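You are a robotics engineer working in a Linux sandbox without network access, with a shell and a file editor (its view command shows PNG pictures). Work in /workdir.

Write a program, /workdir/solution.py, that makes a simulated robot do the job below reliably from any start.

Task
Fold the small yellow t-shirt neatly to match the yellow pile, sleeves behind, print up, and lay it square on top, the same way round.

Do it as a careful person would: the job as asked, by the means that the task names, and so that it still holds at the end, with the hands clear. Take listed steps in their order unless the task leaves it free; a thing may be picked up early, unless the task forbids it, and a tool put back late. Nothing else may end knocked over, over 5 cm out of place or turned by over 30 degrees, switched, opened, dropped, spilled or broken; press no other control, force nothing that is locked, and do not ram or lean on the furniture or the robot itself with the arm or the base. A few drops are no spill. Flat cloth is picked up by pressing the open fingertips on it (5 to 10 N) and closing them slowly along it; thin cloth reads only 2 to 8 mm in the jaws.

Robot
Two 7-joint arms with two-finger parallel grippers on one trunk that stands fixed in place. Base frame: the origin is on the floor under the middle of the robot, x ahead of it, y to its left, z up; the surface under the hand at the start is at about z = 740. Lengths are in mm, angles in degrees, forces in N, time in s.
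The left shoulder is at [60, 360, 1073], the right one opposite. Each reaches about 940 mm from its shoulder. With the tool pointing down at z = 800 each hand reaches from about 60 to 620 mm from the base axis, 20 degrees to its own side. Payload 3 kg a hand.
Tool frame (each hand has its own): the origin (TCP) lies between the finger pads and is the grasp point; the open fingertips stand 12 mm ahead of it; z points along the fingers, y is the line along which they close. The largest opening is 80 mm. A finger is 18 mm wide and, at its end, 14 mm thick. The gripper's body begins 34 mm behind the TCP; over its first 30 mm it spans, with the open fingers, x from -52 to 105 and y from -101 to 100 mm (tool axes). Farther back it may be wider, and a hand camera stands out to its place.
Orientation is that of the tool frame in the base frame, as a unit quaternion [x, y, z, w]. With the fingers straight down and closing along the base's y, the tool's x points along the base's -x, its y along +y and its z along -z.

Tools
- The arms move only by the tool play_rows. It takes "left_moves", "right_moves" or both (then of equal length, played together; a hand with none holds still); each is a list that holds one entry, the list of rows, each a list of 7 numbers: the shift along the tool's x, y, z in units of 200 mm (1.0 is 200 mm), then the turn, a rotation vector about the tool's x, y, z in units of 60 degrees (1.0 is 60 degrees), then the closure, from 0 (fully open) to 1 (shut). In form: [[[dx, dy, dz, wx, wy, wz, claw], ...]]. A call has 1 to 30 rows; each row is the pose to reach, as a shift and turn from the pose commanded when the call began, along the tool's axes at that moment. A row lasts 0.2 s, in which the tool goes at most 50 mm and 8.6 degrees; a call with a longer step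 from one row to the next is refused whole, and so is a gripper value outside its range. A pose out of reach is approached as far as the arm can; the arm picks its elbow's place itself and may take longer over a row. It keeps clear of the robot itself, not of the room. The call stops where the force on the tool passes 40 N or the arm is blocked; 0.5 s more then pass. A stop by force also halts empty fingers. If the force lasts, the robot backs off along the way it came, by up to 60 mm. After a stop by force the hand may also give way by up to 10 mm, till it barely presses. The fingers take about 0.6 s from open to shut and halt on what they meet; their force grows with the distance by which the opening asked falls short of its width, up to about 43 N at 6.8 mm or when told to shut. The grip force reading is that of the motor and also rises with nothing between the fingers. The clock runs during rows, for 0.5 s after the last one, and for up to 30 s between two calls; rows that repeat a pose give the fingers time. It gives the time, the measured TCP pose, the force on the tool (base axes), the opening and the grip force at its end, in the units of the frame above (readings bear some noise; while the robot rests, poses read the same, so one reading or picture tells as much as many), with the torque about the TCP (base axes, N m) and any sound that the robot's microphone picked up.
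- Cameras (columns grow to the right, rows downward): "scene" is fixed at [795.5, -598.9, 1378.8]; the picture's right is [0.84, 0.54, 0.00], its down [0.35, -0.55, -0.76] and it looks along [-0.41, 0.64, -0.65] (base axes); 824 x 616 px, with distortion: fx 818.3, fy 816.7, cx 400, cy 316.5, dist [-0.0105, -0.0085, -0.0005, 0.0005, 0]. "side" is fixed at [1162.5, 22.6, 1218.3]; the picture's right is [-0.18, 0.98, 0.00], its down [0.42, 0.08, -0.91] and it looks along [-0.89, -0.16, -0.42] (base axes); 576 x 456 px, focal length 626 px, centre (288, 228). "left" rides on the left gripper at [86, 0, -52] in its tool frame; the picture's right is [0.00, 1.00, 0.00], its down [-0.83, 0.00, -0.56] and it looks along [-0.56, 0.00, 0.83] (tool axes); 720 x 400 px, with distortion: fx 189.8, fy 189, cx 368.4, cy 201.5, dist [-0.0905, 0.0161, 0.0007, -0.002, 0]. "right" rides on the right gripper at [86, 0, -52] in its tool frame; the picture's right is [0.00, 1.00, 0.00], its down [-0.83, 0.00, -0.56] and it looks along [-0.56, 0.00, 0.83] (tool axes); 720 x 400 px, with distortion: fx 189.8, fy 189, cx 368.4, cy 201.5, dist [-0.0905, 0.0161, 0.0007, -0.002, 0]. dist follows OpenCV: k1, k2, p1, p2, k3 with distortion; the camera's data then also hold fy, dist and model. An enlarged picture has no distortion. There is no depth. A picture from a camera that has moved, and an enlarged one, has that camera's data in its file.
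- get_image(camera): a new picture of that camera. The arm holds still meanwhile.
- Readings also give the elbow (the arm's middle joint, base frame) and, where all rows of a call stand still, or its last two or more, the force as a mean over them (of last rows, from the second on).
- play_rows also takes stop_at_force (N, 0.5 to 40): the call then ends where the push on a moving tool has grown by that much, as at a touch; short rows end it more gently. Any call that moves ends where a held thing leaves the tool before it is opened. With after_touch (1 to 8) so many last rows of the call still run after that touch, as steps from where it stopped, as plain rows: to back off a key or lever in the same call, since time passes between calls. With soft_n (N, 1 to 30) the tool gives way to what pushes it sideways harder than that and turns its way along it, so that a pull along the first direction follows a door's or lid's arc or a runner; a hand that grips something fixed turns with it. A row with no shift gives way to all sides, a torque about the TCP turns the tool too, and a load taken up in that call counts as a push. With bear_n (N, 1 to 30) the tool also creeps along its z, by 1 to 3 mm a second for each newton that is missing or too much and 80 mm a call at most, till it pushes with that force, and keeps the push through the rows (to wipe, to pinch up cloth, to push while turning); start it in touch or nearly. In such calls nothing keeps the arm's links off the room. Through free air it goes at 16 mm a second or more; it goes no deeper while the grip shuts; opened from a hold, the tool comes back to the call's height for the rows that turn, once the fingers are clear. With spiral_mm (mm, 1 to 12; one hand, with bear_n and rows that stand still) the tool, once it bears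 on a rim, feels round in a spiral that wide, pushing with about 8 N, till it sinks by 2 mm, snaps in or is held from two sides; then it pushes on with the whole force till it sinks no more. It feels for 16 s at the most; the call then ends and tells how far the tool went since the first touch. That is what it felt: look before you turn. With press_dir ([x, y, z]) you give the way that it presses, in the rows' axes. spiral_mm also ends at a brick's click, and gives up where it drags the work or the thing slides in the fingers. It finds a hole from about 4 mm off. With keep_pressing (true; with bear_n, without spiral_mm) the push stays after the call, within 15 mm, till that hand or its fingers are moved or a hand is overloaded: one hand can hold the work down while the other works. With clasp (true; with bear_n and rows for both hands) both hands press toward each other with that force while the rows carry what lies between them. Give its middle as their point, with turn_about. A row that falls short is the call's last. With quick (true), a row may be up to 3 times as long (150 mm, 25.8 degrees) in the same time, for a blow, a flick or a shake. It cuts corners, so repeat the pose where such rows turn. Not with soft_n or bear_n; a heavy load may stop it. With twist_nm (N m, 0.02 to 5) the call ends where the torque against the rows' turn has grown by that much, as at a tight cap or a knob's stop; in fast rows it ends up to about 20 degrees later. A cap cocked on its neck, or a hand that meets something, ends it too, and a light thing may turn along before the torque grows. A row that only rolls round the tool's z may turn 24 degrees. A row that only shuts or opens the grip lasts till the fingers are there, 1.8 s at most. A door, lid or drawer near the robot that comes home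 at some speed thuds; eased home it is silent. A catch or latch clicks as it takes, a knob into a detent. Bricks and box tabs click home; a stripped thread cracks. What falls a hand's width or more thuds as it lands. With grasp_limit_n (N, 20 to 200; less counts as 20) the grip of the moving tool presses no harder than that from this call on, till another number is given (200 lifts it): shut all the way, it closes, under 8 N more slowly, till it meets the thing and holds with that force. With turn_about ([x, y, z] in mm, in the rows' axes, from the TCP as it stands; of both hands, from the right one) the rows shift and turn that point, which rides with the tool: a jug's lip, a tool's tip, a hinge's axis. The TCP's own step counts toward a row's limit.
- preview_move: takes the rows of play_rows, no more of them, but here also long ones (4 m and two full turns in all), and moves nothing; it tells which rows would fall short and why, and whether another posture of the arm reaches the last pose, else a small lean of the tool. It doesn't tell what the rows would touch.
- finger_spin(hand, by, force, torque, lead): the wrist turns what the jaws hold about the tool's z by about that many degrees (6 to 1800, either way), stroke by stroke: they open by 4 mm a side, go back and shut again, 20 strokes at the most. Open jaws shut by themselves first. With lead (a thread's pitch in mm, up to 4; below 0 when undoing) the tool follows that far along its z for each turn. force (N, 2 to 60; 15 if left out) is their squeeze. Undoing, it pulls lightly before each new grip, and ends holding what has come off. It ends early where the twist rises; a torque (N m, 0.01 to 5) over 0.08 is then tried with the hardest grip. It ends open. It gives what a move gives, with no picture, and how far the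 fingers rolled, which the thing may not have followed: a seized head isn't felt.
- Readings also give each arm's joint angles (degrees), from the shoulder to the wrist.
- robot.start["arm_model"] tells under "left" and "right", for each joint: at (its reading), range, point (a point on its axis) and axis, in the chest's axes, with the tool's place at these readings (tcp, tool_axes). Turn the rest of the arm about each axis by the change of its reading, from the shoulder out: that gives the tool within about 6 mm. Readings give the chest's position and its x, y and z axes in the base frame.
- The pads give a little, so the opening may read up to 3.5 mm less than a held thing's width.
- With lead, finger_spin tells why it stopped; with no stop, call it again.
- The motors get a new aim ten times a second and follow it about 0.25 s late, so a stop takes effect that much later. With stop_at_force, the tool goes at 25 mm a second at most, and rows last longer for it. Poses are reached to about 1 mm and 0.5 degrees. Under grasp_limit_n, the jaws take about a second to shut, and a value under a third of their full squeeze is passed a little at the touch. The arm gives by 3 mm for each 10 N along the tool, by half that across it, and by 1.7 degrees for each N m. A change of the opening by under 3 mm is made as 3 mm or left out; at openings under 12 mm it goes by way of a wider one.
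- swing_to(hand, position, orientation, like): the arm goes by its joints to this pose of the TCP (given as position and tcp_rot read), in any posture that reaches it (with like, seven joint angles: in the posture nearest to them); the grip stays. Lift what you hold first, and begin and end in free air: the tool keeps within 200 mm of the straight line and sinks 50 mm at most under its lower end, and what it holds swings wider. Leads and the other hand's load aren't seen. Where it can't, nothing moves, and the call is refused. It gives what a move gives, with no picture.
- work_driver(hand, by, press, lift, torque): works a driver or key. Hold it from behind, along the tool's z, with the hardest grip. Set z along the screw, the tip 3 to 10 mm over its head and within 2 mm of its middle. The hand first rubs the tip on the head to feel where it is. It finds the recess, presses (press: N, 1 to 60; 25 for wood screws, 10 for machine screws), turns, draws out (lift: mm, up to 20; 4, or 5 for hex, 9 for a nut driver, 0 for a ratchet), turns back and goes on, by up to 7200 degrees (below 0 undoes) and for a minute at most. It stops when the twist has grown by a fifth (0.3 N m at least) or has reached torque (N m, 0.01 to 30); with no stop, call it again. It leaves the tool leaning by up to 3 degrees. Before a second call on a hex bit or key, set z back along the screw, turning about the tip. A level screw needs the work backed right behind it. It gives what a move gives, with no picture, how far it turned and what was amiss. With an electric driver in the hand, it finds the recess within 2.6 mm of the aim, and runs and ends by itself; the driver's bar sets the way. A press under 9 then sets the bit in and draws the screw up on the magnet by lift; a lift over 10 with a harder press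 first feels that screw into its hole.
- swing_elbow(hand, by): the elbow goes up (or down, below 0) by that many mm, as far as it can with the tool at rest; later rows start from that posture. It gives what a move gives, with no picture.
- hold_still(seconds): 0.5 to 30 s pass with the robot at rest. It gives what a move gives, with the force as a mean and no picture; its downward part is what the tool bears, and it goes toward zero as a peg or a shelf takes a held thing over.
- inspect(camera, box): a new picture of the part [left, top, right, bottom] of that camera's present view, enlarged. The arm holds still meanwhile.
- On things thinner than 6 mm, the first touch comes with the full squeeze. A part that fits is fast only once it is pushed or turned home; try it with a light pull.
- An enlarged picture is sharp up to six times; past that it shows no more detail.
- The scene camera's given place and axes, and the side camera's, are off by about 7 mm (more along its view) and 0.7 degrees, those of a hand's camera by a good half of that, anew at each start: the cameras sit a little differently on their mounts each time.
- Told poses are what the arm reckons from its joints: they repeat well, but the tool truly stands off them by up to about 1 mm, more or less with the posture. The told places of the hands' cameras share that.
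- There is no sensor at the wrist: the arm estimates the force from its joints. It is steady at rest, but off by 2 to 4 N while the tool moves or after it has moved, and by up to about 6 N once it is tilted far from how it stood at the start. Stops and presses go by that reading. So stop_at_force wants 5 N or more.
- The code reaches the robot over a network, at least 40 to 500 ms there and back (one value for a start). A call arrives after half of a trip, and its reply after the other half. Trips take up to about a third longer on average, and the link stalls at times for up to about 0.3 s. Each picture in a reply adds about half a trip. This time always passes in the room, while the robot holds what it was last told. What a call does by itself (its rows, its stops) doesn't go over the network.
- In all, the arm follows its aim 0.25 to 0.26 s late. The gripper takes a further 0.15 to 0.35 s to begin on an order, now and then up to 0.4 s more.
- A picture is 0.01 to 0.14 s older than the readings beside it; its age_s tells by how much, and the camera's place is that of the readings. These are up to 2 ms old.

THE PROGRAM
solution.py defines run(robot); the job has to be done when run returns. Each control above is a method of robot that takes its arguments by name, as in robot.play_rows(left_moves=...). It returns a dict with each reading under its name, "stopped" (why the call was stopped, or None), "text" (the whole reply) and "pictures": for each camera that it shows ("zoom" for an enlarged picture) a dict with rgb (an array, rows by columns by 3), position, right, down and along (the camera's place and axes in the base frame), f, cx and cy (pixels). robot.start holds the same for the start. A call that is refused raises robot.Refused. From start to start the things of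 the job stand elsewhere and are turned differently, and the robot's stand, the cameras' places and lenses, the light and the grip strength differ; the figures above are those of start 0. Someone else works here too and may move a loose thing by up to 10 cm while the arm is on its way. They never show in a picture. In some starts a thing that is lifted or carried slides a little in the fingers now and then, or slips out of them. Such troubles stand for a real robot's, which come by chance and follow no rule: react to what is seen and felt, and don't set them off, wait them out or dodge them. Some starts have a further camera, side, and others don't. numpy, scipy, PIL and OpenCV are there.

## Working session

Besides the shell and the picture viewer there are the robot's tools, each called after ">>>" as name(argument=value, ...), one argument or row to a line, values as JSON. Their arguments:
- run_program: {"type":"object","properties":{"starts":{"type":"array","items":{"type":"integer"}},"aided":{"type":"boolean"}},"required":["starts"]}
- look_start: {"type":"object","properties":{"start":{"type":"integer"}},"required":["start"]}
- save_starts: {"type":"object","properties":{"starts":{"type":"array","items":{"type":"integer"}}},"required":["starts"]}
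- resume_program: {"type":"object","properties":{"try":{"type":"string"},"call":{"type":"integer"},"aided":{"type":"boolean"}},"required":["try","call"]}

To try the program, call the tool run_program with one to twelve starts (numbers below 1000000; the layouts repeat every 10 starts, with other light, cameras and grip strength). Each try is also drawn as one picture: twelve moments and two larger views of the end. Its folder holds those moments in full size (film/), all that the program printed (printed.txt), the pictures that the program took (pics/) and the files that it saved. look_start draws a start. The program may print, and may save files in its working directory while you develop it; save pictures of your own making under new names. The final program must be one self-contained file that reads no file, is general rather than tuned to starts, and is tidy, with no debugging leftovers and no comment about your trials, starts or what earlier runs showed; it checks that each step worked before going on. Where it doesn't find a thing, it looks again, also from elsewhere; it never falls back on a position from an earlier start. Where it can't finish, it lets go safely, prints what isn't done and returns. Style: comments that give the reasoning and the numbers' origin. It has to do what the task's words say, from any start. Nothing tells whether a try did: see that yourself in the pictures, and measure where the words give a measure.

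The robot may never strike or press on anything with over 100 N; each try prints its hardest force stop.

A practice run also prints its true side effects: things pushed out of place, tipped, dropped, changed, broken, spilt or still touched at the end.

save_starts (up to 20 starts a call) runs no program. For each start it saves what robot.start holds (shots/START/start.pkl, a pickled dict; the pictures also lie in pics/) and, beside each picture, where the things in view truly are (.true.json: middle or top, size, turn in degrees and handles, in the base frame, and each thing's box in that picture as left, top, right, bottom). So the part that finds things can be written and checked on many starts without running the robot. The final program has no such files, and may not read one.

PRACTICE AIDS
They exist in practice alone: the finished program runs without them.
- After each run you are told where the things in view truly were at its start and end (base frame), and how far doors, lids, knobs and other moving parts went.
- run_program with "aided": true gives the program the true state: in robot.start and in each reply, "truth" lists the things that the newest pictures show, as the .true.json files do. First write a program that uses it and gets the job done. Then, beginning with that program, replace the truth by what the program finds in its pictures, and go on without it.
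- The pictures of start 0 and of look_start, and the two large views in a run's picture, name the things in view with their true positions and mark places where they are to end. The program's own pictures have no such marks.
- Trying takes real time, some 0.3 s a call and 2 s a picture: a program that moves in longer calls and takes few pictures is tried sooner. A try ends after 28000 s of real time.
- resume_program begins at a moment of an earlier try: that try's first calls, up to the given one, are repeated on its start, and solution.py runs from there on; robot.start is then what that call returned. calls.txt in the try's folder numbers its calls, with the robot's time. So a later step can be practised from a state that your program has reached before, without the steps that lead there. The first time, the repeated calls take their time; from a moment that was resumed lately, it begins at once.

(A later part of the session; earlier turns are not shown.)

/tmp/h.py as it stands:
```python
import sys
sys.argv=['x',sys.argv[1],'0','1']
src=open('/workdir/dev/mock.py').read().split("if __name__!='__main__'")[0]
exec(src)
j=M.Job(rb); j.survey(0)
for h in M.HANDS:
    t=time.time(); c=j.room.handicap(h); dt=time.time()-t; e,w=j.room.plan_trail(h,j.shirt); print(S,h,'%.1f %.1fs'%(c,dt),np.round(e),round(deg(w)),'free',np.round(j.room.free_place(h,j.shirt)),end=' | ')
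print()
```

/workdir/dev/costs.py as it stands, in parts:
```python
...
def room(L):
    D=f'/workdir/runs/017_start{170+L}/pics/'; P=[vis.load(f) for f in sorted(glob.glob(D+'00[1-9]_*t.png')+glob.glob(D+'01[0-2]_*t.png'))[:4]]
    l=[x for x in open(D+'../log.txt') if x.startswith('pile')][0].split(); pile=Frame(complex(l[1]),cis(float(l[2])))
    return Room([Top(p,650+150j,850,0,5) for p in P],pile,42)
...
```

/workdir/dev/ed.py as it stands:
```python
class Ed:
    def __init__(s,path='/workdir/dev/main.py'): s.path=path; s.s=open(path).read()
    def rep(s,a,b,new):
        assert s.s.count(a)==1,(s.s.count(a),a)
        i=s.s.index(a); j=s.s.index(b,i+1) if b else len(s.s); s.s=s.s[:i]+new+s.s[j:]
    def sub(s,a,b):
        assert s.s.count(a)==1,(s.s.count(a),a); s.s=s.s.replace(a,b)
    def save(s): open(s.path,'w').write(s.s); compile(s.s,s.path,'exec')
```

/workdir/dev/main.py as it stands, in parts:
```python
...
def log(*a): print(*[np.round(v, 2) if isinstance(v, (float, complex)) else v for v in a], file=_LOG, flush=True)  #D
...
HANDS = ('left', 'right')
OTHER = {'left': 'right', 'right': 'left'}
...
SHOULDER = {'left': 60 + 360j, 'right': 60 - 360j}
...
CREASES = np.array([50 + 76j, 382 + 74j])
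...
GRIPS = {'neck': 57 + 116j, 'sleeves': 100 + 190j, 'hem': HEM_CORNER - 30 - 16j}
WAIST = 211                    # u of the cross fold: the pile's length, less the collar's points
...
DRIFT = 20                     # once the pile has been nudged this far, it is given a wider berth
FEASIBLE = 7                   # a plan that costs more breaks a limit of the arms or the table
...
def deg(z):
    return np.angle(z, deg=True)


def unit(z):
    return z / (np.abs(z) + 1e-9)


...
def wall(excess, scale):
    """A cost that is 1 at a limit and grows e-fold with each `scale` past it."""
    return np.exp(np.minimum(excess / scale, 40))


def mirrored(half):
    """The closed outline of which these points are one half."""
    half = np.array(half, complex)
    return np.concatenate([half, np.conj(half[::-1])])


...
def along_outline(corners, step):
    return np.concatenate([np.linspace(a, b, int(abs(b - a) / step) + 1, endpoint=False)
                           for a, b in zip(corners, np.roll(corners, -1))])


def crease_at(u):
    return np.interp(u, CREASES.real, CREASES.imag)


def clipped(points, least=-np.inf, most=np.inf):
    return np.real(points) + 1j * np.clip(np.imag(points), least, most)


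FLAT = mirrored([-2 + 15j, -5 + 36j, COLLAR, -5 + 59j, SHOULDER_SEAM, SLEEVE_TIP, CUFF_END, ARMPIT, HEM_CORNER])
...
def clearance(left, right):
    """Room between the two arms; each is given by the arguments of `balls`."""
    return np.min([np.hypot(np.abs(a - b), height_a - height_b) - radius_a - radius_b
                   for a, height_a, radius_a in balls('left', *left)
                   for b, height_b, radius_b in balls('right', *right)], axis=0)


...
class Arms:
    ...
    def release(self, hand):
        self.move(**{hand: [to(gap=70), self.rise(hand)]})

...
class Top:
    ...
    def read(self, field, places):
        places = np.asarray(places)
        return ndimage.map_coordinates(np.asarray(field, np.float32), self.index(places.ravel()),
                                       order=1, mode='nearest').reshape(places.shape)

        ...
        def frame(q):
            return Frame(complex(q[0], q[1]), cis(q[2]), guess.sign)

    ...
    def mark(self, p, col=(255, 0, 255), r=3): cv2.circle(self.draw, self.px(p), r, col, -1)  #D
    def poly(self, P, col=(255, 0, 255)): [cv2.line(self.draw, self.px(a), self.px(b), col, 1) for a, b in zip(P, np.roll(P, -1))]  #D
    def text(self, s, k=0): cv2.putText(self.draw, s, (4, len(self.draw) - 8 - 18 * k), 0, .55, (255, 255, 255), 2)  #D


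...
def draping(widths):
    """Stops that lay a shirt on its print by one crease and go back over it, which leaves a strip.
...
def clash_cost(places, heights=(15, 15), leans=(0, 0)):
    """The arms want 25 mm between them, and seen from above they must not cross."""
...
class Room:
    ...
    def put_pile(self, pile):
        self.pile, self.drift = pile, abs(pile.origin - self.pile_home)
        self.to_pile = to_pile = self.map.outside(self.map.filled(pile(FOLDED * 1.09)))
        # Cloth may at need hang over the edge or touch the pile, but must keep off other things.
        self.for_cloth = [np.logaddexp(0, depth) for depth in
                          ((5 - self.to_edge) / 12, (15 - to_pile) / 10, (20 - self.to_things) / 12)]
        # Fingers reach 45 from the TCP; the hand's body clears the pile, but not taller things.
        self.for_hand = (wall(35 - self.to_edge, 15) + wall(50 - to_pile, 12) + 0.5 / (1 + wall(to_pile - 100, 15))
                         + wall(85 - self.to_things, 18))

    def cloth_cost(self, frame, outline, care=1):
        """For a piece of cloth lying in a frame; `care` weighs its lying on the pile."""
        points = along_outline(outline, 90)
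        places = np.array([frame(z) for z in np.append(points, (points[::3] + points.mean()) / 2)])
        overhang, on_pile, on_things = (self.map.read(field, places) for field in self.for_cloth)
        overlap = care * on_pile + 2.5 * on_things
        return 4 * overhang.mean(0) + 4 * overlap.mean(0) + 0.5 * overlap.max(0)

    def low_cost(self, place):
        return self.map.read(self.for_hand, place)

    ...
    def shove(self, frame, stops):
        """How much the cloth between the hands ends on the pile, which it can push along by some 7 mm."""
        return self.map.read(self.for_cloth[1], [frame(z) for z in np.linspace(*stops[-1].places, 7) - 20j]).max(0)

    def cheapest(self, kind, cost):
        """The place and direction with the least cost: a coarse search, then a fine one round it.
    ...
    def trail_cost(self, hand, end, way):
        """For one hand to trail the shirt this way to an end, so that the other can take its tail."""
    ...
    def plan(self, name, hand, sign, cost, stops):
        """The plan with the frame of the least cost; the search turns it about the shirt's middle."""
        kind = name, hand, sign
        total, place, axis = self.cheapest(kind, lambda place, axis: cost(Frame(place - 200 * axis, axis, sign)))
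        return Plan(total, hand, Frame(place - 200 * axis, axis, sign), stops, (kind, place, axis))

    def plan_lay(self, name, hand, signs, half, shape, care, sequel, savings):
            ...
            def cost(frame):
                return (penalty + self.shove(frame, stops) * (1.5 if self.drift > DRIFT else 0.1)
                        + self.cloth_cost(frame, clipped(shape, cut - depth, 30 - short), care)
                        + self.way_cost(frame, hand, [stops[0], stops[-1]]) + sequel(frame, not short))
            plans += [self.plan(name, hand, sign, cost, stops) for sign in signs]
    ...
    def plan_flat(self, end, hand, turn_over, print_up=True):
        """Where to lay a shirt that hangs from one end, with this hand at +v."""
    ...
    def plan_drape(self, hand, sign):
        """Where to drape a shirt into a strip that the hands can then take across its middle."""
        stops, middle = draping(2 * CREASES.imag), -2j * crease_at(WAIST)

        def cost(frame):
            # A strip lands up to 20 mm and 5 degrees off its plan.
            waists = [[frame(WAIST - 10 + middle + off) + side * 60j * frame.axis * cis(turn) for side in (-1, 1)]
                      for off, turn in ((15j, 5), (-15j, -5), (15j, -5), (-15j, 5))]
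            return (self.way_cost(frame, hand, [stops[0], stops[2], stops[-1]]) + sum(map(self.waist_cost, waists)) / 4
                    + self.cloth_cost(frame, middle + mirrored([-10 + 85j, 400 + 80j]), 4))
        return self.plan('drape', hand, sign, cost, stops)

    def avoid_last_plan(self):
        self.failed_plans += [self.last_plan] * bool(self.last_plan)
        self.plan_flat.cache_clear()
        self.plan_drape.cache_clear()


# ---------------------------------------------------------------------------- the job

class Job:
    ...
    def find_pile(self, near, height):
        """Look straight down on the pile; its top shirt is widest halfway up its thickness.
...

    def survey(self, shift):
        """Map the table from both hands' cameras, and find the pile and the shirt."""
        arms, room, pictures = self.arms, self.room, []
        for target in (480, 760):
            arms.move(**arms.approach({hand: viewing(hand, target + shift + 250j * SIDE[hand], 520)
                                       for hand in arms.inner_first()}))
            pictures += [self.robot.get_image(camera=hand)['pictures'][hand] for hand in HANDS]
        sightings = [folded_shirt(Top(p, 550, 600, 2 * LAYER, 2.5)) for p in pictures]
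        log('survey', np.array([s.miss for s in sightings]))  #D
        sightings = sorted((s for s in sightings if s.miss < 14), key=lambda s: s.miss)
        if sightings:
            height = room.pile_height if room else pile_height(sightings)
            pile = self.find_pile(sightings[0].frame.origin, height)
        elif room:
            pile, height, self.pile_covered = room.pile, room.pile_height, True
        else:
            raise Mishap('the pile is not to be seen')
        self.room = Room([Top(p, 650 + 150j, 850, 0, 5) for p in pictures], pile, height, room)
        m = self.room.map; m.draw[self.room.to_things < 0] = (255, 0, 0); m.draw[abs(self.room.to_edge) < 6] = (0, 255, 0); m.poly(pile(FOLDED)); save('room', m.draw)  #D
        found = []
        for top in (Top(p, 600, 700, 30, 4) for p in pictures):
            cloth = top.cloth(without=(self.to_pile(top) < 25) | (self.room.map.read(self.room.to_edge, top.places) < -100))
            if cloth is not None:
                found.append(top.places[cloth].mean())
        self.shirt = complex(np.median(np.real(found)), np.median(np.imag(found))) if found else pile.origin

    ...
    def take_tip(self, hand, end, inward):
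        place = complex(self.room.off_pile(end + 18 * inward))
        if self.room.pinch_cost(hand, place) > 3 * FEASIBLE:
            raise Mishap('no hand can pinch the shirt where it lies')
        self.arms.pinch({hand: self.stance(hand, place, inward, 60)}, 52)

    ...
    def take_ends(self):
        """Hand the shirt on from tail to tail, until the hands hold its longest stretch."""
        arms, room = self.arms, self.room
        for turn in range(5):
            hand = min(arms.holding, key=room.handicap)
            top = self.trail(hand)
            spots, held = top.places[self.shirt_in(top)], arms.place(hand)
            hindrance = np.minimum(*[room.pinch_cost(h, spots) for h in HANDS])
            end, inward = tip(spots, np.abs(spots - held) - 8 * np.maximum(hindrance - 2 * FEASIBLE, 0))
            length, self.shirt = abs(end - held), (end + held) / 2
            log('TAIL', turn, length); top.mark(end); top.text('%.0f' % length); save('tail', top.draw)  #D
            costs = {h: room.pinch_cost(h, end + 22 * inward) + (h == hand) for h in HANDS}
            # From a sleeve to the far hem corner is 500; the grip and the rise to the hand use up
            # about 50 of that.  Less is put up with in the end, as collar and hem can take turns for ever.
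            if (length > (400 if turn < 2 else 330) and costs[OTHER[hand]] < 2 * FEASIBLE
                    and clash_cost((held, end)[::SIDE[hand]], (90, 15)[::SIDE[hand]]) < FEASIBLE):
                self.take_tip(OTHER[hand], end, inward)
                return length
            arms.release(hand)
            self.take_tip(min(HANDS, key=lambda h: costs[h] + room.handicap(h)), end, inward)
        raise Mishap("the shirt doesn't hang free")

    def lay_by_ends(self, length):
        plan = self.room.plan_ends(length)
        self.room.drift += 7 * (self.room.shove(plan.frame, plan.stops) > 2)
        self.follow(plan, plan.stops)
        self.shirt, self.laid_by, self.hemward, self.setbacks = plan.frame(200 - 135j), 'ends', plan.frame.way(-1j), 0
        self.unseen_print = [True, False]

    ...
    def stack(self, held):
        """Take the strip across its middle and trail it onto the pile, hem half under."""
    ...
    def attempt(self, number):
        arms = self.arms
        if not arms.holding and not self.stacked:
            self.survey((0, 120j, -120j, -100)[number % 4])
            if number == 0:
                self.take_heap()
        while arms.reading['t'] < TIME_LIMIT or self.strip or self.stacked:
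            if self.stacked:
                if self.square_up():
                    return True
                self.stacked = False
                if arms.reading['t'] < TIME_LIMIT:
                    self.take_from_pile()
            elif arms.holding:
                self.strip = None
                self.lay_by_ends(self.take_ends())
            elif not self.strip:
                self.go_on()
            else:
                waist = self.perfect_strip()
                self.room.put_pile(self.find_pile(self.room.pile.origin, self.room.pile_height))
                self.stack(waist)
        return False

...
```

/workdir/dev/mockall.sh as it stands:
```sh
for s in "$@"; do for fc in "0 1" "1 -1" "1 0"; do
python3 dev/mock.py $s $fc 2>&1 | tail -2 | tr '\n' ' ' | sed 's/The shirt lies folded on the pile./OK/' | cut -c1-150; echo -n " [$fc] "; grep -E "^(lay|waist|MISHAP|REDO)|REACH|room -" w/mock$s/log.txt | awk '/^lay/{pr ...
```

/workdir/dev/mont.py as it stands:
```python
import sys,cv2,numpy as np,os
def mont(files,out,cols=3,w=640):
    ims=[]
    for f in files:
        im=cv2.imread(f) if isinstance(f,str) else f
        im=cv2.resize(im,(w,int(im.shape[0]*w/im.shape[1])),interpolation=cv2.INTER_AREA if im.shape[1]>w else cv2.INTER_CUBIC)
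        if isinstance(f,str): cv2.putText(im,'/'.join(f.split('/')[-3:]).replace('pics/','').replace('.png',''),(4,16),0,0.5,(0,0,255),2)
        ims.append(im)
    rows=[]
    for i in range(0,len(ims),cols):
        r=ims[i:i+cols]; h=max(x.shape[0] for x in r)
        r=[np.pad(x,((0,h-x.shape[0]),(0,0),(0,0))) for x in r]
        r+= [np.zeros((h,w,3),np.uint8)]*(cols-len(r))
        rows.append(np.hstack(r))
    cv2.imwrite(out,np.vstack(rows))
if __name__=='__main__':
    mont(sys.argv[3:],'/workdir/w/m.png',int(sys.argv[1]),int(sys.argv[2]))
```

```bash
cd /workdir; cat > /tmp/e.py <<'EOF'
from ed import Ed; e=Ed()
e.sub("""        self.pile, self.drift = pile, abs(pile.origin - self.pile_home)
""","""        \"\"\"Take note of a sighting of the pile; `shoves` counts the lays over it since.\"\"\"
        self.pile, self.drift, self.shoves = pile, abs(pile.origin - self.pile_home), 0
        self.forget_plans()
""")
e.sub("""        self.failed_plans += [self.last_plan] * bool(self.last_plan)
        self.plan_flat.cache_clear()
        self.plan_drape.cache_clear()
""","""        self.failed_plans += [self.last_plan] * bool(self.last_plan)
        self.forget_plans()

    def forget_plans(self):
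        self.plan_flat.cache_clear()
        self.plan_drape.cache_clear()
""")
e.sub("self.room.drift += 7 * (self.room.shove(plan.frame, plan.stops) > 2)","self.room.shoves += self.room.shove(plan.frame, plan.stops) > 2")
e.sub("""            if (length > (400 if turn < 2 else 330) and costs[OTHER[hand]] < 2 * FEASIBLE
""","""            if (length > (400 if turn < 2 else 330) and costs[OTHER[hand]] < 2 * FEASIBLE and room.shoves < 3
""")
e.sub("""            arms.release(hand)
            self.take_tip(min(""","""            arms.release(hand)
            if room.shoves > 1:
                self.update_pile()
            self.take_tip(min(""")
e.sub("""    def survey(self, shift):""","""    def update_pile(self):
        self.room.put_pile(self.find_pile(self.room.pile.origin, self.room.pile_height))

    def survey(self, shift):""")
e.sub("""                self.room.put_pile(self.find_pile(self.room.pile.origin, self.room.pile_height))
                self.stack(waist)""","""                self.update_pile()
                self.stack(waist)""")
e.sub("which it can push along by some 7 mm","which it can push along by up to 7 mm")
e.save()
EOF
PYTHONPATH=/workdir/dev python3 /tmp/e.py; bash dev/mockall.sh 43 46 40 2>&1 | cut -c1-420
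```

```text
OK 43 cpu 15.4 robot 186 
 [0 1] ends 11.3 l 1 v-340.0 s0.0; neck 8.43 r -1 v-315.0 s-30.0; hem 18.79 r 1 v-390.0 s0.0; drape 10.33 r 1 v-259.0 s-208.0; waist cost 4.42; 
Not done: the shirt is not folded and on the pile. 43 cpu 61.1 robot 494 
 [1 -1] ends 11.3 l 1 v-340.0 s0.0; neck 16.14 r 1 v-375.0 s0.0; ends 11.3 l 1 v-340.0 s0.0; neck 16.14 r 1 v-375.0 s0.0; ends 11.3 l 1 v-340.0 s0.0; neck 16.14 r 1 v-375.0 s0.0; ends 11.43 l 1 v-340.0 s0.0; neck 16.17 r 1 v-375.0 s0.0; ends 11.43 l 1 v-340.0 s0.0; neck 16.17 r 1 v-375.0 s0.0; ends 11.43 l 1 v-340.0 s0.0; neck 16.17 r 1
OK 43 cpu 9.9 robot 160 
 [1 0] ends 11.3 l 1 v-340.0 s0.0; hem 18.79 r 1 v-390.0 s0.0; drape 10.33 r 1 v-259.0 s-208.0; waist cost 4.42; 
OK 46 cpu 16.9 robot 173 
 [0 1] ends 8.54 l 1 v-340.0 s0.0; neck 8.85 r 1 v-315.0 s-90.0; hem 10.62 l -1 v-415.0 s0.0; drape 4.81 r 1 v-259.0 s-208.0; waist cost 2.73; 
Not done: the shirt is not folded and on the pile. 46 cpu 56.4 robot 483 
 [1 -1] ends 8.54 l 1 v-340.0 s0.0; neck 13.77 r 1 v-375.0 s0.0; ends 8.53 l 1 v-340.0 s0.0; neck 13.77 r 1 v-375.0 s0.0; ends 8.53 l 1 v-340.0 s0.0; neck 13.77 r 1 v-375.0 s0.0; ends 8.53 l 1 v-340.0 s0.0; neck 13.8 r 1 v-375.0 s0.0; ends 8.54 l 1 v-340.0 s0.0; neck 13.8 r 1 v-375.0 s0.0; ends 8.54 l 1 v-340.0 s0.0; neck 13.8 r 1 v-375
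OK 46 cpu 9.8 robot 152 
 [1 0] ends 8.54 l 1 v-340.0 s0.0; hem 10.37 r 1 v-415.0 s0.0; drape 4.81 r 1 v-259.0 s-208.0; waist cost 2.73; 
OK 40 cpu 16.7 robot 177 
 [0 1]    room -1.36 32 33;    room -1.36 48 49;    room -120.5 31 49; MISHAP the arms would meet; ends 1.43 l -1 v-340.0 s0.0; neck 1.88 l -1 v-375.0 s0.0; hem 1.23 l 1 v-415.0 s0.0; drape 1.33 r -1 v-259.0 s-208.0; waist cost 0.77; 
OK 40 cpu 19.0 robot 184 
 [1 -1]    room -1.36 32 33;    room -1.36 48 49;    room -120.5 31 49; MISHAP the arms would meet; ends 1.43 l -1 v-340.0 s0.0; neck 3.61 l 1 v-375.0 s0.0; hem 3.47 r 1 v-415.0 s0.0; drape 2.5 l -1 v-259.0 s-208.0; waist cost 1.33; 
OK 40 cpu 11.7 robot 157 
 [1 0]    room -1.36 32 33;    room -1.36 48 49;    room -120.5 31 49; MISHAP the arms would meet; ends 1.43 l -1 v-340.0 s0.0; hem 1.23 l 1 v-415.0 s0.0; drape 1.33 r -1 v-259.0 s-208.0; waist cost 0.77; 
```

```bash
cd /workdir; grep -E -B3 -A8 "room -1.36 32" w/mock40/log.txt | cut -c1-200 | head -24; grep -h -B12 "MISHAP the arms would meet" runs/01[6-9]_start*/log.txt runs/02*/log.txt | grep -E "^(trail|lay|waist|MISHAP)" | cut -c1-80 | awk '/^MISHAP/{print p; next}{p=$0}' | head -30
```

```text
  t=32.3 (1 rows) L [492.  49. 768.] y-101 w5 F[0, 0, 7] j3 6 e0
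trail left 0.32 (756+250j) 26.0
  t=35.4 (12 rows) R [ 318. -729. 1070.] y-55 w70.0 F[0, 0, 7] j3 4 e-0 L [ 433.   62. 1300.] y-83 w5 F[0, 0, 7] j3 6 e0
   room -1.36 32 33
   room -1.36 48 49
   room -120.5 31 49
MISHAP the arms would meet
trail left 0.46 (450+334j) 116.0
  t=37.7 (8 rows) R [ 318. -729. 1070.] y-55 w70.0 F[0, 0, 7] j3 4 e-0 L [ 409.   67. 1300.] y-28 w5 F[0, 0, 7] j3 6 e0
  t=44.4 (30 rows) L [506. 219. 884.] y26 w5 F[0, 0, 7] j3 6 e0 R [ 589. -147. 1148.] y17 w78.75 F[0, 0, 7] j3 4 e1
  t=45.9 (4 rows) L [450. 334. 830.] y26 w5 F[0, 0, 7] j3 6 e-0 R [ 604.  -21. 1160.] y32 w80.0 F[0, 0, 7] j3 4 e0
TAIL 0 429.37
trail right 2.87 (768+70j) 2.0
lay hem 25.26 right (498+412j) -160.0 -1 start v -415.0 end 0.0 span 259.61
waist cost 12.14
lay hem 27.87 left (498+412j) 20.0 1 start v -415.0 end 0.0 span 269.77
lay hem 27.22 right (504+412j) -160.0 -1 start v -415.0 end 0.0 span 242.2
trail right 3.32 (780+58j) 0.0
lay hem 29.09 left (498+412j) 20.0 1 start v -415.0 end 0.0 span 270.06
waist cost 69.22
trail right 3.3 (780+70j) 0.0
trail right 3.3 (780+70j) 0.0
lay hem 29.65 right (492+412j) -158.0 -1 start v -415.0 end 0.0 span 281.12
trail right 3.53 (780+58j) 0.0
lay hem 29.85 left (498+412j) 20.0 1 start v -415.0 end 0.0 span 280.86
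lay hem 32.18 left (498+412j) 20.0 1 start v -415.0 end 0.0 span 279.01
trail right 3.25 (774+64j) 0.0
```

```bash
cd /workdir; cat > /tmp/e.py <<'EOF'
from ed import Ed; e=Ed()
e.sub("""        return total + clash_cost((end, end - 370 * way)[order], (90, 150)[order])
""","""        # The other hand first looks at the tail, from about where `viewing` puts it.
        away = end - 385 * way - SHOULDER[other]
        watching = SHOULDER[other] + unit(away) * np.clip(np.abs(away) + 70, 370, 630), 420, 0, deg(away)
        total += wall(20 - clearance(*((end, 90, 0), watching)[order]), 12)
        return total + clash_cost((end, end - 370 * way)[order], (90, 150)[order])
""")
e.sub("wall(5 - clearance(*zip(places, heights, leans)), 7) * 4","wall(8 - clearance(*zip(places, heights, leans)), 4) * 4")
e.save()
EOF
PYTHONPATH=/workdir/dev python3 /tmp/e.py; for s in 40 41 42 43 44 45 46 47 48 49; do python3 /tmp/h.py $s; done; sed -n 1,40p dev/costs2.py | cut -c1-200
```

```text
40 left 0.1 0.3s (474+316j) 112 free (660-128j) | 40 right 0.1 0.2s (276+94j) 168 free (660-188j) | 
41 left 0.1 0.3s (456+424j) 118 free (666-80j) | 41 right 0.1 0.2s (726-146j) -64 free (666-80j) | 
42 left 0.1 0.3s (480+430j) 114 free (654+100j) | 42 right 0.2 0.2s (744-20j) -50 free (654+100j) | 
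43 left 0.2 0.2s (684+526j) 86 free (702+202j) | 43 right 8.7 0.2s (834-26j) -52 free (678+148j) | 
44 left 0.1 0.3s (438+496j) 118 free (660+40j) | 44 right 0.2 0.2s (744-44j) -52 free (660+40j) | 
45 left 0.1 0.2s (516+394j) 114 free (702+22j) | 45 right 0.1 0.2s (786-68j) -50 free (696+22j) | 
46 left 0.2 0.2s (846+352j) 74 free (756+4j) | 46 right 0.1 0.2s (828-254j) -66 free (714-224j) | 
47 left 0.2 0.3s (438+274j) 114 free (648-158j) | 47 right 0.1 0.4s (276+58j) 166 free (654-266j) | 
48 left 0.0 0.4s (432+526j) 116 free (654+52j) | 48 right 0.1 0.2s (738-56j) -54 free (654+52j) | 
49 left 0.1 0.3s (456+340j) 114 free (654-110j) | 49 right 0.1 0.5s (276+88j) 168 free (654-110j) | 
import sys; sys.path.insert(0,'/workdir/dev')
from costs import *
out=[]
for L in map(int,sys.argv[1:]):
    R=room(L); base=canvas(R); m=R.map
    def show(t): im=cv2.resize(m.draw[100:275,80:260,::-1],None,fx=2.2,fy=2.2); cv2.putText(im,t,(3,16),0,.6,(0,0,255),2); out.append(im); m.draw=base.copy()
    for end,hand,turn,up in [('hem','left',False,True),('hem','right',False,True),('neck','left',False,True),('neck','right',False,True)]:
        d=R.plan_flat(end,hand,turn,up); F=d.frame; way=1j if end=='hem' else -1j
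        sh=Frame(F(200-way*GRIPS[end].real),F.way(way))
        m.poly(sh(FLAT),(0,255,255))
        print(L,end,hand,"%.1f"%d.cost,[round(float(R.way_cost(F,d.hand,[s])),1) for s in d.stops],"cloth %.1f"%R.cloth_cost(sh,FLAT,.4),"next %.1f"%(R.going_on_by_crease(sh) if end=="hem" else R.goin
        for s,c in zip([d.stops[0],d.stops[-1]],[(255,0,0),(255,0,255)]): [m.mark(z,c,2) for z in F(s.places)]
        show('%d %s %s %.1f'%(L,end,hand,d.cost))
cv2.imwrite('m.png',np.vstack([np.hstack(out[i:i+4]) for i in range(0,len(out),4)]))
```

```bash
cd /workdir; python3 dev/costs2.py 3 6 5 | cut -c1-200; bash dev/mockall.sh 40 41 42 44 45 47 48 49 2>&1 | grep -v "^OK" | cut -c1-260
```

```text
3 hem left 20.5 [1.2, 1.2, 2.0, 3.3] cloth 6.6 next 8.6
3 hem right 33.3 [0.2, 0.2, 1576.7, 20.2] cloth 3.5 next 9.3
3 neck left 8.6 [0.3, 0.3, 1.4, 2.5] cloth 2.2 next 0.8
3 neck right 16.4 [0.2, 0.2, 2.3, 1.5] cloth 7.3 next 17410.8
6 hem left 10.7 [0.8, 0.9, 0.9, 1.1] cloth 5.3 next 3.6
6 hem right 28.3 [6.8, 3.1, 344.4, 14.0] cloth 4.4 next 2.2
6 neck left 9.2 [0.2, 0.2, 0.1, 1.6] cloth 5.6 next 1.2
6 neck right 13.6 [0.2, 0.2, 2.8, 2.0] cloth 3.2 next 143.5
5 hem left 7.4 [0.4, 0.4, 0.1, 0.6] cloth 2.3 next 3.3
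5 hem right 4.7 [0.2, 0.2, 17.1, 0.8] cloth 2.9 next 0.7
5 neck left 4.8 [0.1, 0.1, 0.3, 0.2] cloth 0.1 next 2.9
5 neck right 1.8 [0.2, 0.2, 0.3, 0.2] cloth 0.1 next 0.2
 [0 1] ends 1.43 l -1 v-340.0 s0.0; neck 1.88 l -1 v-375.0 s0.0; hem 1.23 l 1 v-415.0 s0.0; drape 1.33 r -1 v-259.0 s-208.0; waist cost 0.77; 
 [1 -1] ends 1.43 l -1 v-340.0 s0.0; neck 3.61 l 1 v-375.0 s0.0; hem 3.47 r 1 v-415.0 s0.0; drape 2.5 l -1 v-259.0 s-208.0; waist cost 1.33; 
 [1 0] ends 1.43 l -1 v-340.0 s0.0; hem 1.23 l 1 v-415.0 s0.0; drape 1.33 r -1 v-259.0 s-208.0; waist cost 0.77; 
 [0 1] ends 2.05 l -1 v-340.0 s0.0; neck 2.73 l -1 v-375.0 s0.0; hem 4.09 l 1 v-415.0 s0.0; drape 3.22 r -1 v-259.0 s-208.0; waist cost 1.93; 
 [1 -1] ends 2.05 l -1 v-340.0 s0.0; neck 7.34 l 1 v-375.0 s0.0; hem 8.5 r 1 v-415.0 s0.0; hem 9.11 r 1 v-415.0 s0.0; drape 2.12 r 1 v-259.0 s-208.0; waist cost 1.59; 
 [1 0] ends 2.05 l -1 v-340.0 s0.0; hem 4.09 l 1 v-415.0 s0.0; drape 3.22 r -1 v-259.0 s-208.0; waist cost 1.93; 
 [0 1] ends 1.98 l -1 v-340.0 s0.0; neck 3.43 l -1 v-315.0 s-30.0; hem 4.28 l 1 v-415.0 s0.0; drape 3.07 r 1 v-259.0 s-208.0; waist cost 2.44; 
 [1 -1] ends 1.98 l -1 v-340.0 s0.0; neck 8.5 l 1 v-375.0 s0.0; hem 9.56 r 1 v-415.0 s0.0; drape 3.07 r 1 v-259.0 s-208.0; waist cost 2.44; 
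 [1 0] ends 1.98 l -1 v-340.0 s0.0; hem 4.28 l 1 v-415.0 s0.0; drape 3.07 r 1 v-259.0 s-208.0; waist cost 2.44; 
 [0 1] ends 1.88 l -1 v-340.0 s0.0; neck 3.41 l -1 v-315.0 s-30.0; hem 4.41 l 1 v-415.0 s0.0; drape 2.98 r 1 v-259.0 s-208.0; waist cost 2.41; 
 [1 -1] ends 1.88 l -1 v-340.0 s0.0; neck 7.66 l 1 v-375.0 s0.0; hem 8.98 r 1 v-415.0 s0.0; hem 4.47 r -1 v-415.0 s0.0; hem 9.21 l -1 v-415.0 s0.0; ends 1.88 l -1 v-340.0 s0.0; neck 8.73 l 1 v-375.0 s0.0; hem 10.06 r 1 v-415.0 s0.0; hem 10.4 r 1 v-415.0 s0.0; 
 [1 0] ends 1.88 l -1 v-340.0 s0.0; hem 4.41 l 1 v-415.0 s0.0; drape 2.98 r 1 v-259.0 s-208.0; waist cost 2.41; 
 [0 1] ends 1.51 l -1 v-340.0 s0.0; neck 2.22 l -1 v-375.0 s0.0; hem 4.56 l 1 v-415.0 s0.0; drape 1.87 r 1 v-259.0 s-208.0; waist cost 1.34; 
 [1 -1] ends 1.51 l -1 v-340.0 s0.0; neck 4.65 l 1 v-375.0 s0.0; hem 7.22 r 1 v-390.0 s0.0; drape 1.87 r 1 v-259.0 s-208.0; waist cost 1.34; 
 [1 0] ends 1.51 l -1 v-340.0 s0.0; hem 4.56 l 1 v-415.0 s0.0; drape 1.87 r 1 v-259.0 s-208.0; waist cost 1.34; 
 [0 1] ends 1.3 l 1 v-340.0 s0.0; neck 3.69 r -1 v-375.0 s0.0; hem 2.66 r 1 v-415.0 s0.0; drape 1.86 l -1 v-259.0 s-208.0; waist cost 1.02; 
 [1 -1] ends 1.3 l 1 v-340.0 s0.0; neck 3.19 l 1 v-375.0 s0.0; hem 2.66 r 1 v-415.0 s0.0; drape 1.86 l -1 v-259.0 s-208.0; waist cost 1.02; 
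 [1 0] ends 1.3 l 1 v-340.0 s0.0; hem 0.53 r -1 v-415.0 s0.0; hem 2.66 l -1 v-415.0 s0.0; drape 1.86 l -1 v-259.0 s-208.0; waist cost 1.02; 
 [0 1] ends 1.52 l -1 v-340.0 s0.0; neck 3.4 l -1 v-315.0 s-30.0; hem 4.27 l 1 v-415.0 s0.0; drape 2.7 r 1 v-259.0 s-208.0; waist cost 2.64; 
 [1 -1] ends 1.52 l -1 v-340.0 s0.0; neck 10.29 l 1 v-375.0 s0.0; hem 11.29 r 1 v-415.0 s0.0; hem 4.27 r -1 v-415.0 s0.0; hem 11.09 l -1 v-415.0 s0.0; drape 2.7 r 1 v-259.0 s-208.0; waist cost 2.64; 
 [1 0] ends 1.52 l -1 v-340.0 s0.0; hem 4.27 l 1 v-415.0 s0.0; drape 2.7 r 1 v-259.0 s-208.0; waist cost 2.64; 
 [0 1] ends 1.05 l -1 v-340.0 s0.0; neck 1.65 l -1 v-375.0 s0.0; hem 0.91 l 1 v-415.0 s0.0; drape 1.14 r -1 v-259.0 s-208.0; waist cost 0.77; 
 [1 -1] ends 1.05 l -1 v-340.0 s0.0; neck 3.1 l 1 v-375.0 s0.0; hem 2.87 r 1 v-415.0 s0.0; drape 2.18 l -1 v-259.0 s-208.0; waist cost 1.19; 
 [1 0] ends 1.05 l -1 v-340.0 s0.0; hem 0.91 l 1 v-415.0 s0.0; drape 1.14 r -1 v-259.0 s-208.0; waist cost 0.77; 
```

View /workdir/w/m.png

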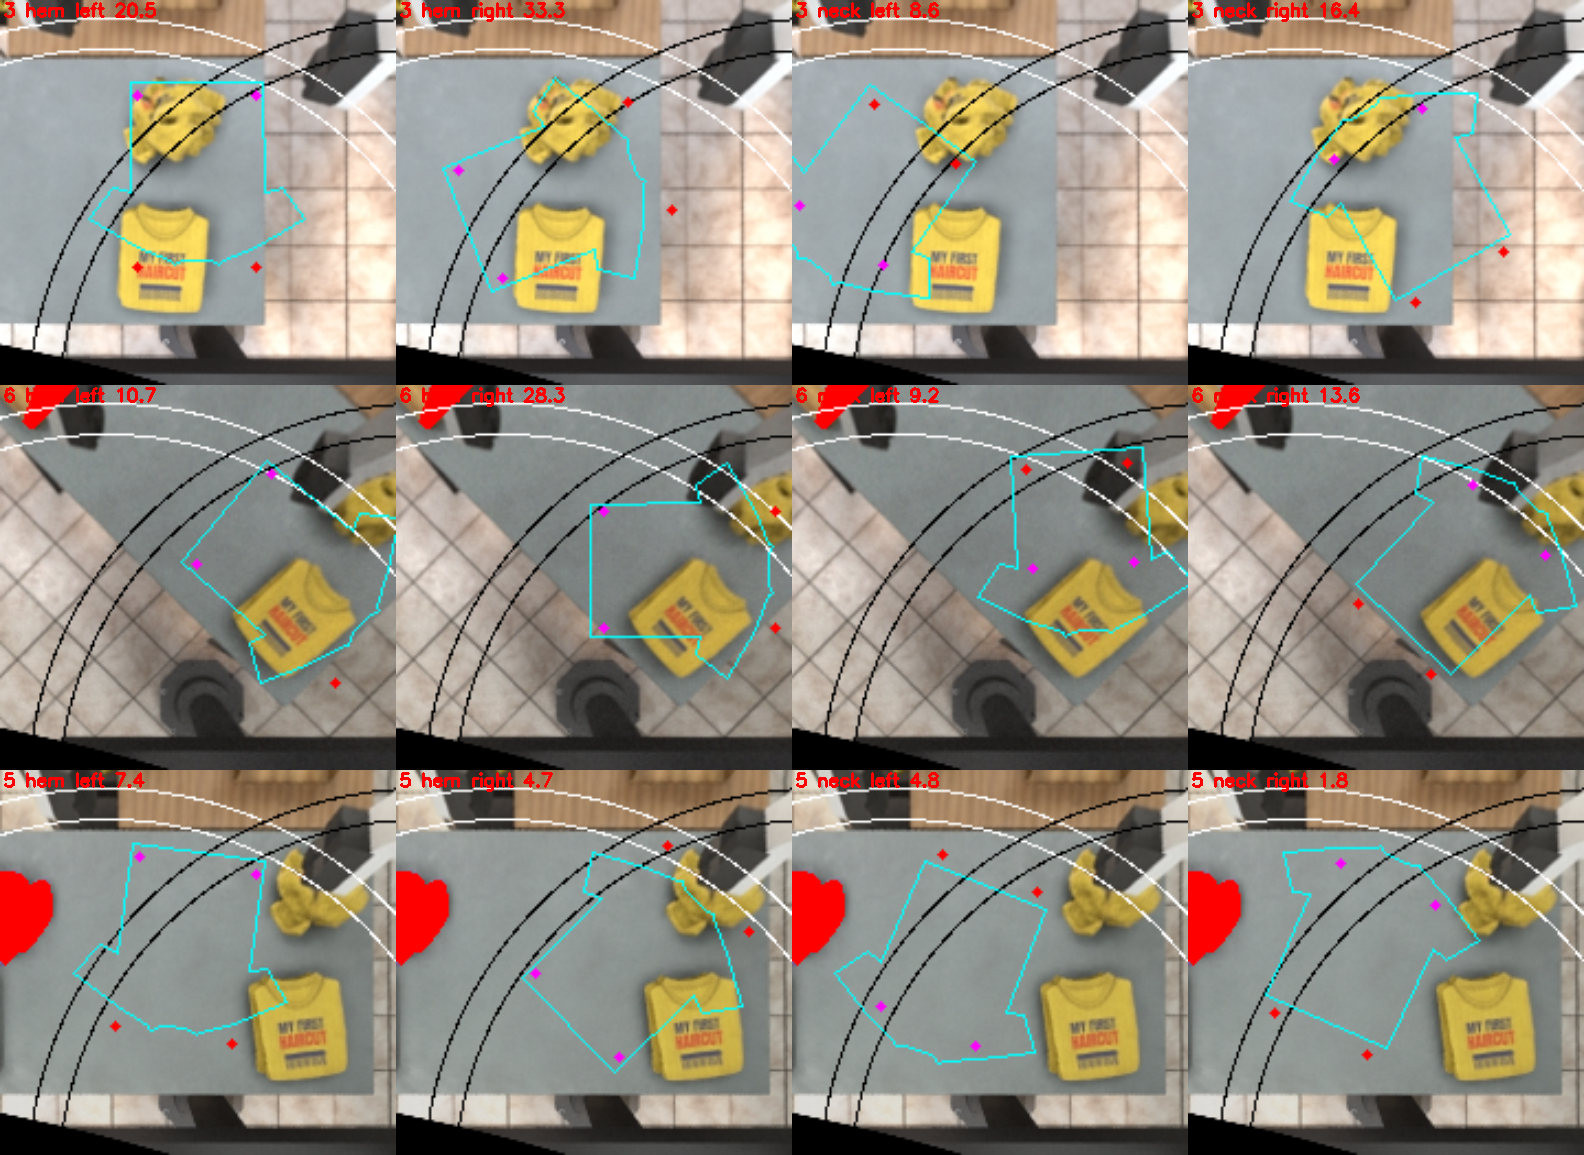

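```bash
cd /workdir; grep -hE "^lay (neck|sleeves)" runs/01[5-9]_start*3/log.txt runs/02*_start*3/log.txt | cut -c1-90; python3 dev/mont.py 5 380 runs/021_start253/v0[4-9]*.jpg runs/021_start253/v1*end.jpg
```

```text
lay neck 6.33 right (462+262j) -104.0 -1 start v -375.0 end -140.0
lay neck 6.4 right (468+256j) -104.0 -1 start v -375.0 end -140.0
lay neck 14.31 right (888+166j) -98.0 1 start v -315.0 end -90.0 span 220.78
lay neck 14.31 right (888+166j) -98.0 1 start v -315.0 end -90.0 span 247.65
lay neck 8.52 right (444+508j) -126.0 -1 start v -315.0 end -30.0 span 259.55
lay neck 8.52 right (444+508j) -126.0 -1 start v -315.0 end -30.0 span 215.91
lay neck 15.84 right (894+148j) -100.0 1 start v -315.0 end -90.0 span 221.2
lay neck 15.84 right (894+148j) -100.0 1 start v -315.0 end -90.0 span 248.68
lay neck 15.57 right (444+508j) -126.0 -1 start v -315.0 end -30.0 span 224.08
lay sleeves 15.68 left (876+238j) 86.0 -1 start v -272.0 end -90.0 span 367.5
lay sleeves 6.1 left (498+268j) 74.0 1 start v -272.0 end -90.0 span 376.49
lay sleeves 6.44 left (504+268j) 74.0 1 start v -272.0 end -90.0 span 357.29
lay neck 8.51 right (444+502j) -126.0 -1 start v -315.0 end -30.0 span 219.97
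lay neck 16.51 right (696+172j) -60.0 1 start v -375.0 end 0.0 span 226.9
lay sleeves 15.71 right (708+412j) -110.0 1 start v -272.0 end -30.0 span 391.28
lay sleeves 18.05 right (882+232j) -94.0 1 start v -272.0 end -90.0 span 390.97
```

View /workdir/w/m.png

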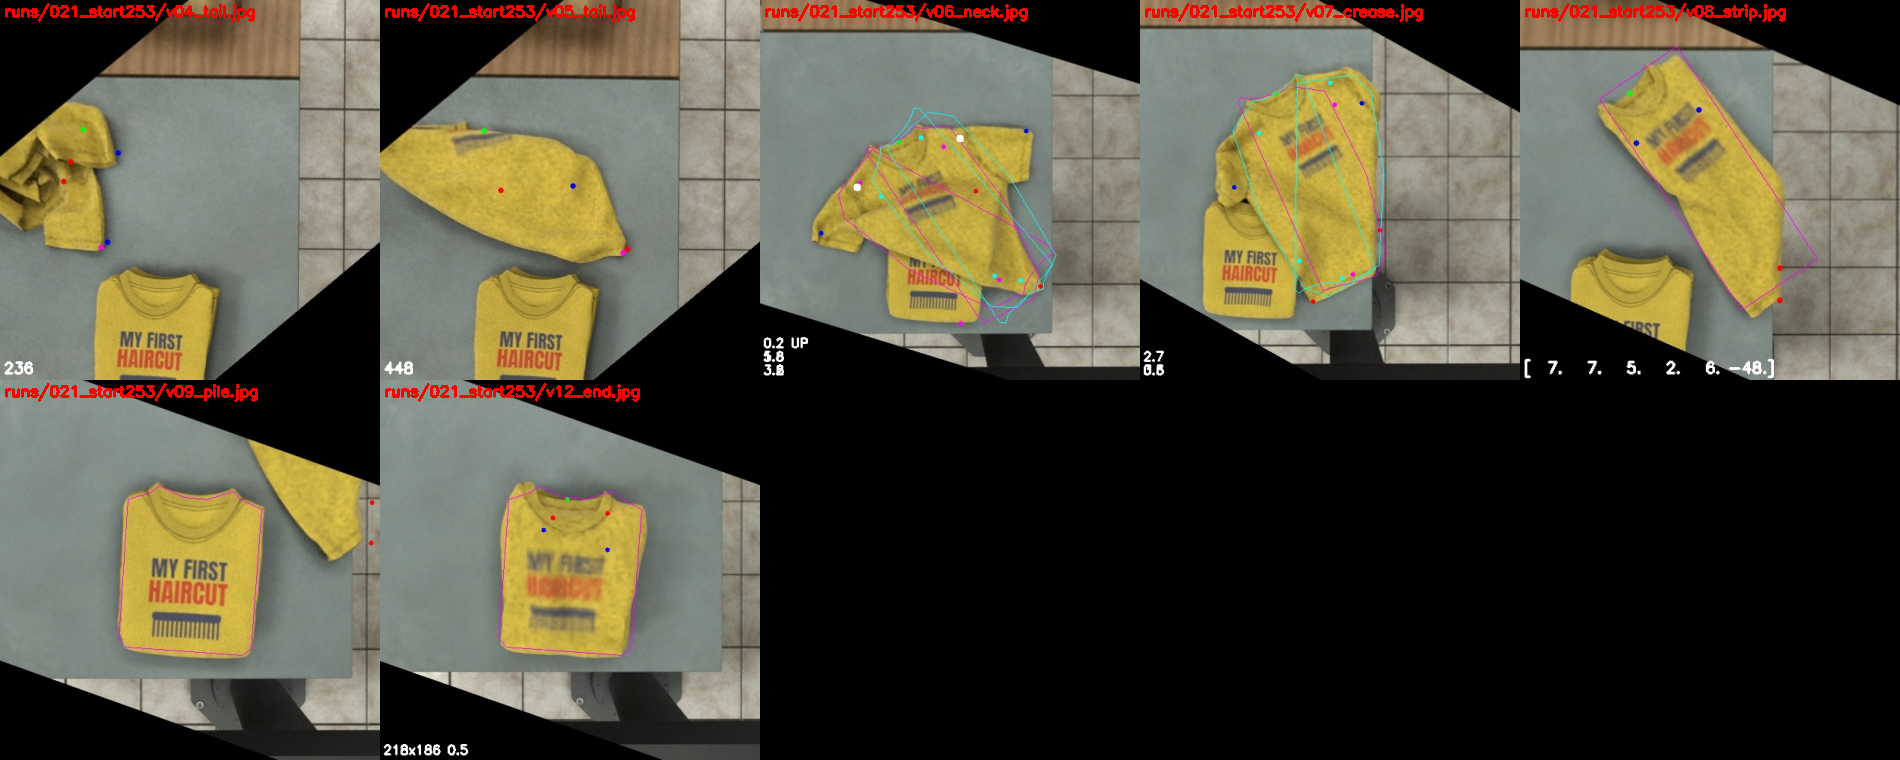

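```bash
cd /workdir; cat > /tmp/e.py <<'EOF'
from ed import Ed; e=Ed()
e.sub("""    def low_cost(self, place):""","""    def fall_cost(self, frame, outline):
        \"\"\"A shirt stays put with a quarter of it over the table's edge, but slides off with half.\"\"\"
        points = along_outline(outline, 90)
        places = np.array([frame(z) for z in 0.7 * points + 0.3 * points.mean()])
        return wall(np.clip(0.5 - self.map.read(self.to_edge, places) / 60, 0, 1).mean(0) - 0.33, 0.03)

    def low_cost(self, place):""")
e.sub("""                return (penalty + self.shove(frame, stops) * (1.5 if self.drift > DRIFT else 0.1)
                        + self.cloth_cost(frame, clipped(shape, cut - depth, 30 - short), care)
""","""                laid = clipped(shape, cut - depth, 30 - short)
                return (penalty + self.shove(frame, stops) * (1.5 if self.drift > DRIFT else 0.1)
                        + self.cloth_cost(frame, laid, care) + self.fall_cost(frame, laid)
""")
e.sub("""        stops, middle = draping(2 * CREASES.imag), -2j * crease_at(WAIST)
""","""        stops, middle = draping(2 * CREASES.imag), -2j * crease_at(WAIST)
        strip = middle + mirrored([-10 + 85j, 400 + 80j])
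""")
e.sub("""                    + self.cloth_cost(frame, middle + mirrored([-10 + 85j, 400 + 80j]), 4))""","""                    + self.cloth_cost(frame, strip, 4) + self.fall_cost(frame, strip))""")
e.save()
EOF
PYTHONPATH=/workdir/dev python3 /tmp/e.py; cat > /tmp/f.py <<'EOF'
import sys; sys.path.insert(0,'/workdir/dev')
from costs import *
for L in map(int,sys.argv[1:]):
    R=room(L)
    sh=lambda F,o:0.33+0.03*np.log(R.fall_cost(F,o))
    print(L,end=' ')
    for end,hand,turn,up in [('hem','left',False,True),('hem','right',False,True),('neck','left',False,True),('neck','right',False,True),('neck','left',True,True),('neck','right',True,True)]:
        d=R.plan_flat(end,hand,turn,up); way=1j if end=='hem' else -1j
        print('%s %s%d %.1f %s %.2f;'%(end,hand[0],turn,d.cost,np.round(d.frame(200)),sh(d.frame,clipped(200+way*(FLAT-GRIPS[end].real),most=30))),end=' ')
    print()
    for hand in HANDS:
        for s in (1,-1):
            d=R.plan_drape(hand,s); print('drape %s%d %.1f %.2f;'%(hand[0],s,d.cost,sh(d.frame,-150j+mirrored([-10+85j,400+80j]))),end=' ')
    print()
EOF
python3 /tmp/f.py 3 6 2
```

```text
3 hem l0 20.5 (786+154j) 0.05; hem r0 33.3 (492+412j) 0.00; neck l0 8.6 (444+508j) 0.00; neck r0 16.4 (696+172j) 0.15; neck l1 19.3 (696+166j) 0.17; neck r1 8.6 (444+508j) 0.00; 
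drape l1 7.1 0.07; drape l-1 12.0 0.00; drape r1 11.8 0.08; drape r-1 44.1 0.05; 
6 hem l0 10.7 (696+70j) 0.00; hem r0 28.3 (582+130j) 0.01; neck l0 9.2 (504-68j) 0.00; neck r0 13.6 (696-128j) 0.00; neck l1 16.1 (690-134j) 0.00; neck r1 9.2 (504-68j) 0.00; 
drape l1 17.6 0.00; drape l-1 11.3 0.01; drape r1 4.8 0.00; drape r-1 16.2 0.00; 
2 hem l0 8.6 (624+172j) 0.00; hem r0 4.0 (480+262j) 0.00; neck l0 7.9 (396+358j) 0.00; neck r0 3.3 (732+166j) 0.00; neck l1 3.5 (714+244j) 0.00; neck r1 7.9 (396+358j) 0.00; 
drape l1 7.2 0.00; drape l-1 6.3 0.00; drape r1 3.0 0.00; drape r-1 4.2 0.00; 
```

```bash
cd /workdir; cat > /tmp/e.py <<'EOF'
from ed import Ed; e=Ed()
e.sub("A shirt stays put with a quarter of it over the table's edge, but slides off with half.","A shirt stays put with a sixth of it over the table's edge, but half pulls the rest down.")
e.sub(".mean(0) - 0.33, 0.03)",".mean(0) - 0.25, 0.025)")
e.sub("""        total, *plan = self.cheapest(
            hand, lambda end, way: self.trail_cost(hand, end, way) + np.abs(end - 535 * way - start) / 1000)
        self.last_plan = (hand, *plan)
        log('trail', hand, total, plan[0], deg(plan[1]))  #D
        return plan
""","""        _, end, way = self.cheapest(
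            hand, lambda end, way: self.trail_cost(hand, end, way) + np.abs(end - 535 * way - start) / 1000)
        self.last_plan = hand, end, way
        log('trail', hand, _, end, deg(way))  #D
        return end, way
""")
e.sub("TIME_LIMIT = 470  #D","TIME_LIMIT = 900  #D")
e.save()
EOF
PYTHONPATH=/workdir/dev python3 /tmp/e.py
cat > dev/build.py <<'EOF'
import re,sys
lines=[l for l in open('/workdir/dev/main.py').read().split('\n') if not l.rstrip().endswith('#D')]
s='\n'.join(lines)
out=sys.argv[1] if len(sys.argv)>1 else '/workdir/dev/final.py'
open(out,'w').write(s); compile(s,out,'exec')
print(len(lines),'lines; longest',max(map(len,lines)), 'long>125:',sum(len(l)>125 for l in lines))
for w in ('log(','save(','truth','open(','START','draw','.mark(','.poly(','.text(','film'):
    for l in lines:
        if re.search(r'(?<![a-z_])'+re.escape(w),l): print('!!',w,l.strip()[:110])
import ast
t=ast.parse(s); names=[n.name for n in ast.walk(t) if isinstance(n,(ast.FunctionDef,ast.ClassDef))]
names+=[x.id for n in t.body if isinstance(n,ast.Assign) for tg in n.targets for x in ast.walk(tg) if isinstance(x,ast.Name)]
names+=[n.attr for n in ast.walk(t) if isinstance(n,ast.Attribute) and isinstance(n.ctx,ast.Store)]
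for n in set(names):
    if len(re.findall(r'\b'+n+r'\b',s))<2: print('unused',n)
EOF
python3 dev/build.py; python3 -m pyflakes dev/final.py 2>&1 | head; bash dev/mockall.sh 43 2>&1 | cut -c1-200
```

```text
1563 lines; longest 131 long>125: 18
!! log( ratio = np.log((top.rgb + 5) / (colour + 5))
!! draw On the way out the free side is drawn straight, and that fixes where it lies.  On the way back
!! draw # The hand travels 100 farther than it sinks, which draws out a tail that has landed in a bunch.
unused run
unused __call__
python3.13: No module named pyflakes
OK 43 cpu 19.5 robot 186 
 [0 1] ends 11.3 l 1 v-340.0 s0.0; neck 8.3 r -1 v-315.0 s-30.0; hem 18.79 r 1 v-390.0 s0.0; drape 10.33 r 1 v-259.0 s-208.0; waist cost 4.42; 
Not done: the shirt is not folded and on the pile. 43 cpu 115.4 robot 908 
 [1 -1] ends 11.3 l 1 v-340.0 s0.0; neck 16.15 r 1 v-375.0 s0.0; ends 11.3 l 1 v-340.0 s0.0; neck 16.15 r 1 v-375.0 s0.0; ends 11.3 l 1 v-340.0 s0.0; neck 16.15 r 1 v-375.0 s0.0; ends 11.43 l 1 v-340.
OK 43 cpu 10.7 robot 160 
 [1 0] ends 11.3 l 1 v-340.0 s0.0; hem 18.79 r 1 v-390.0 s0.0; drape 10.33 r 1 v-259.0 s-208.0; waist cost 4.42; 
```

```bash
cd /workdir; cp dev/main.py dev/main_v10.py; cp dev/main.py solution.py
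```

```text
(no output)
```

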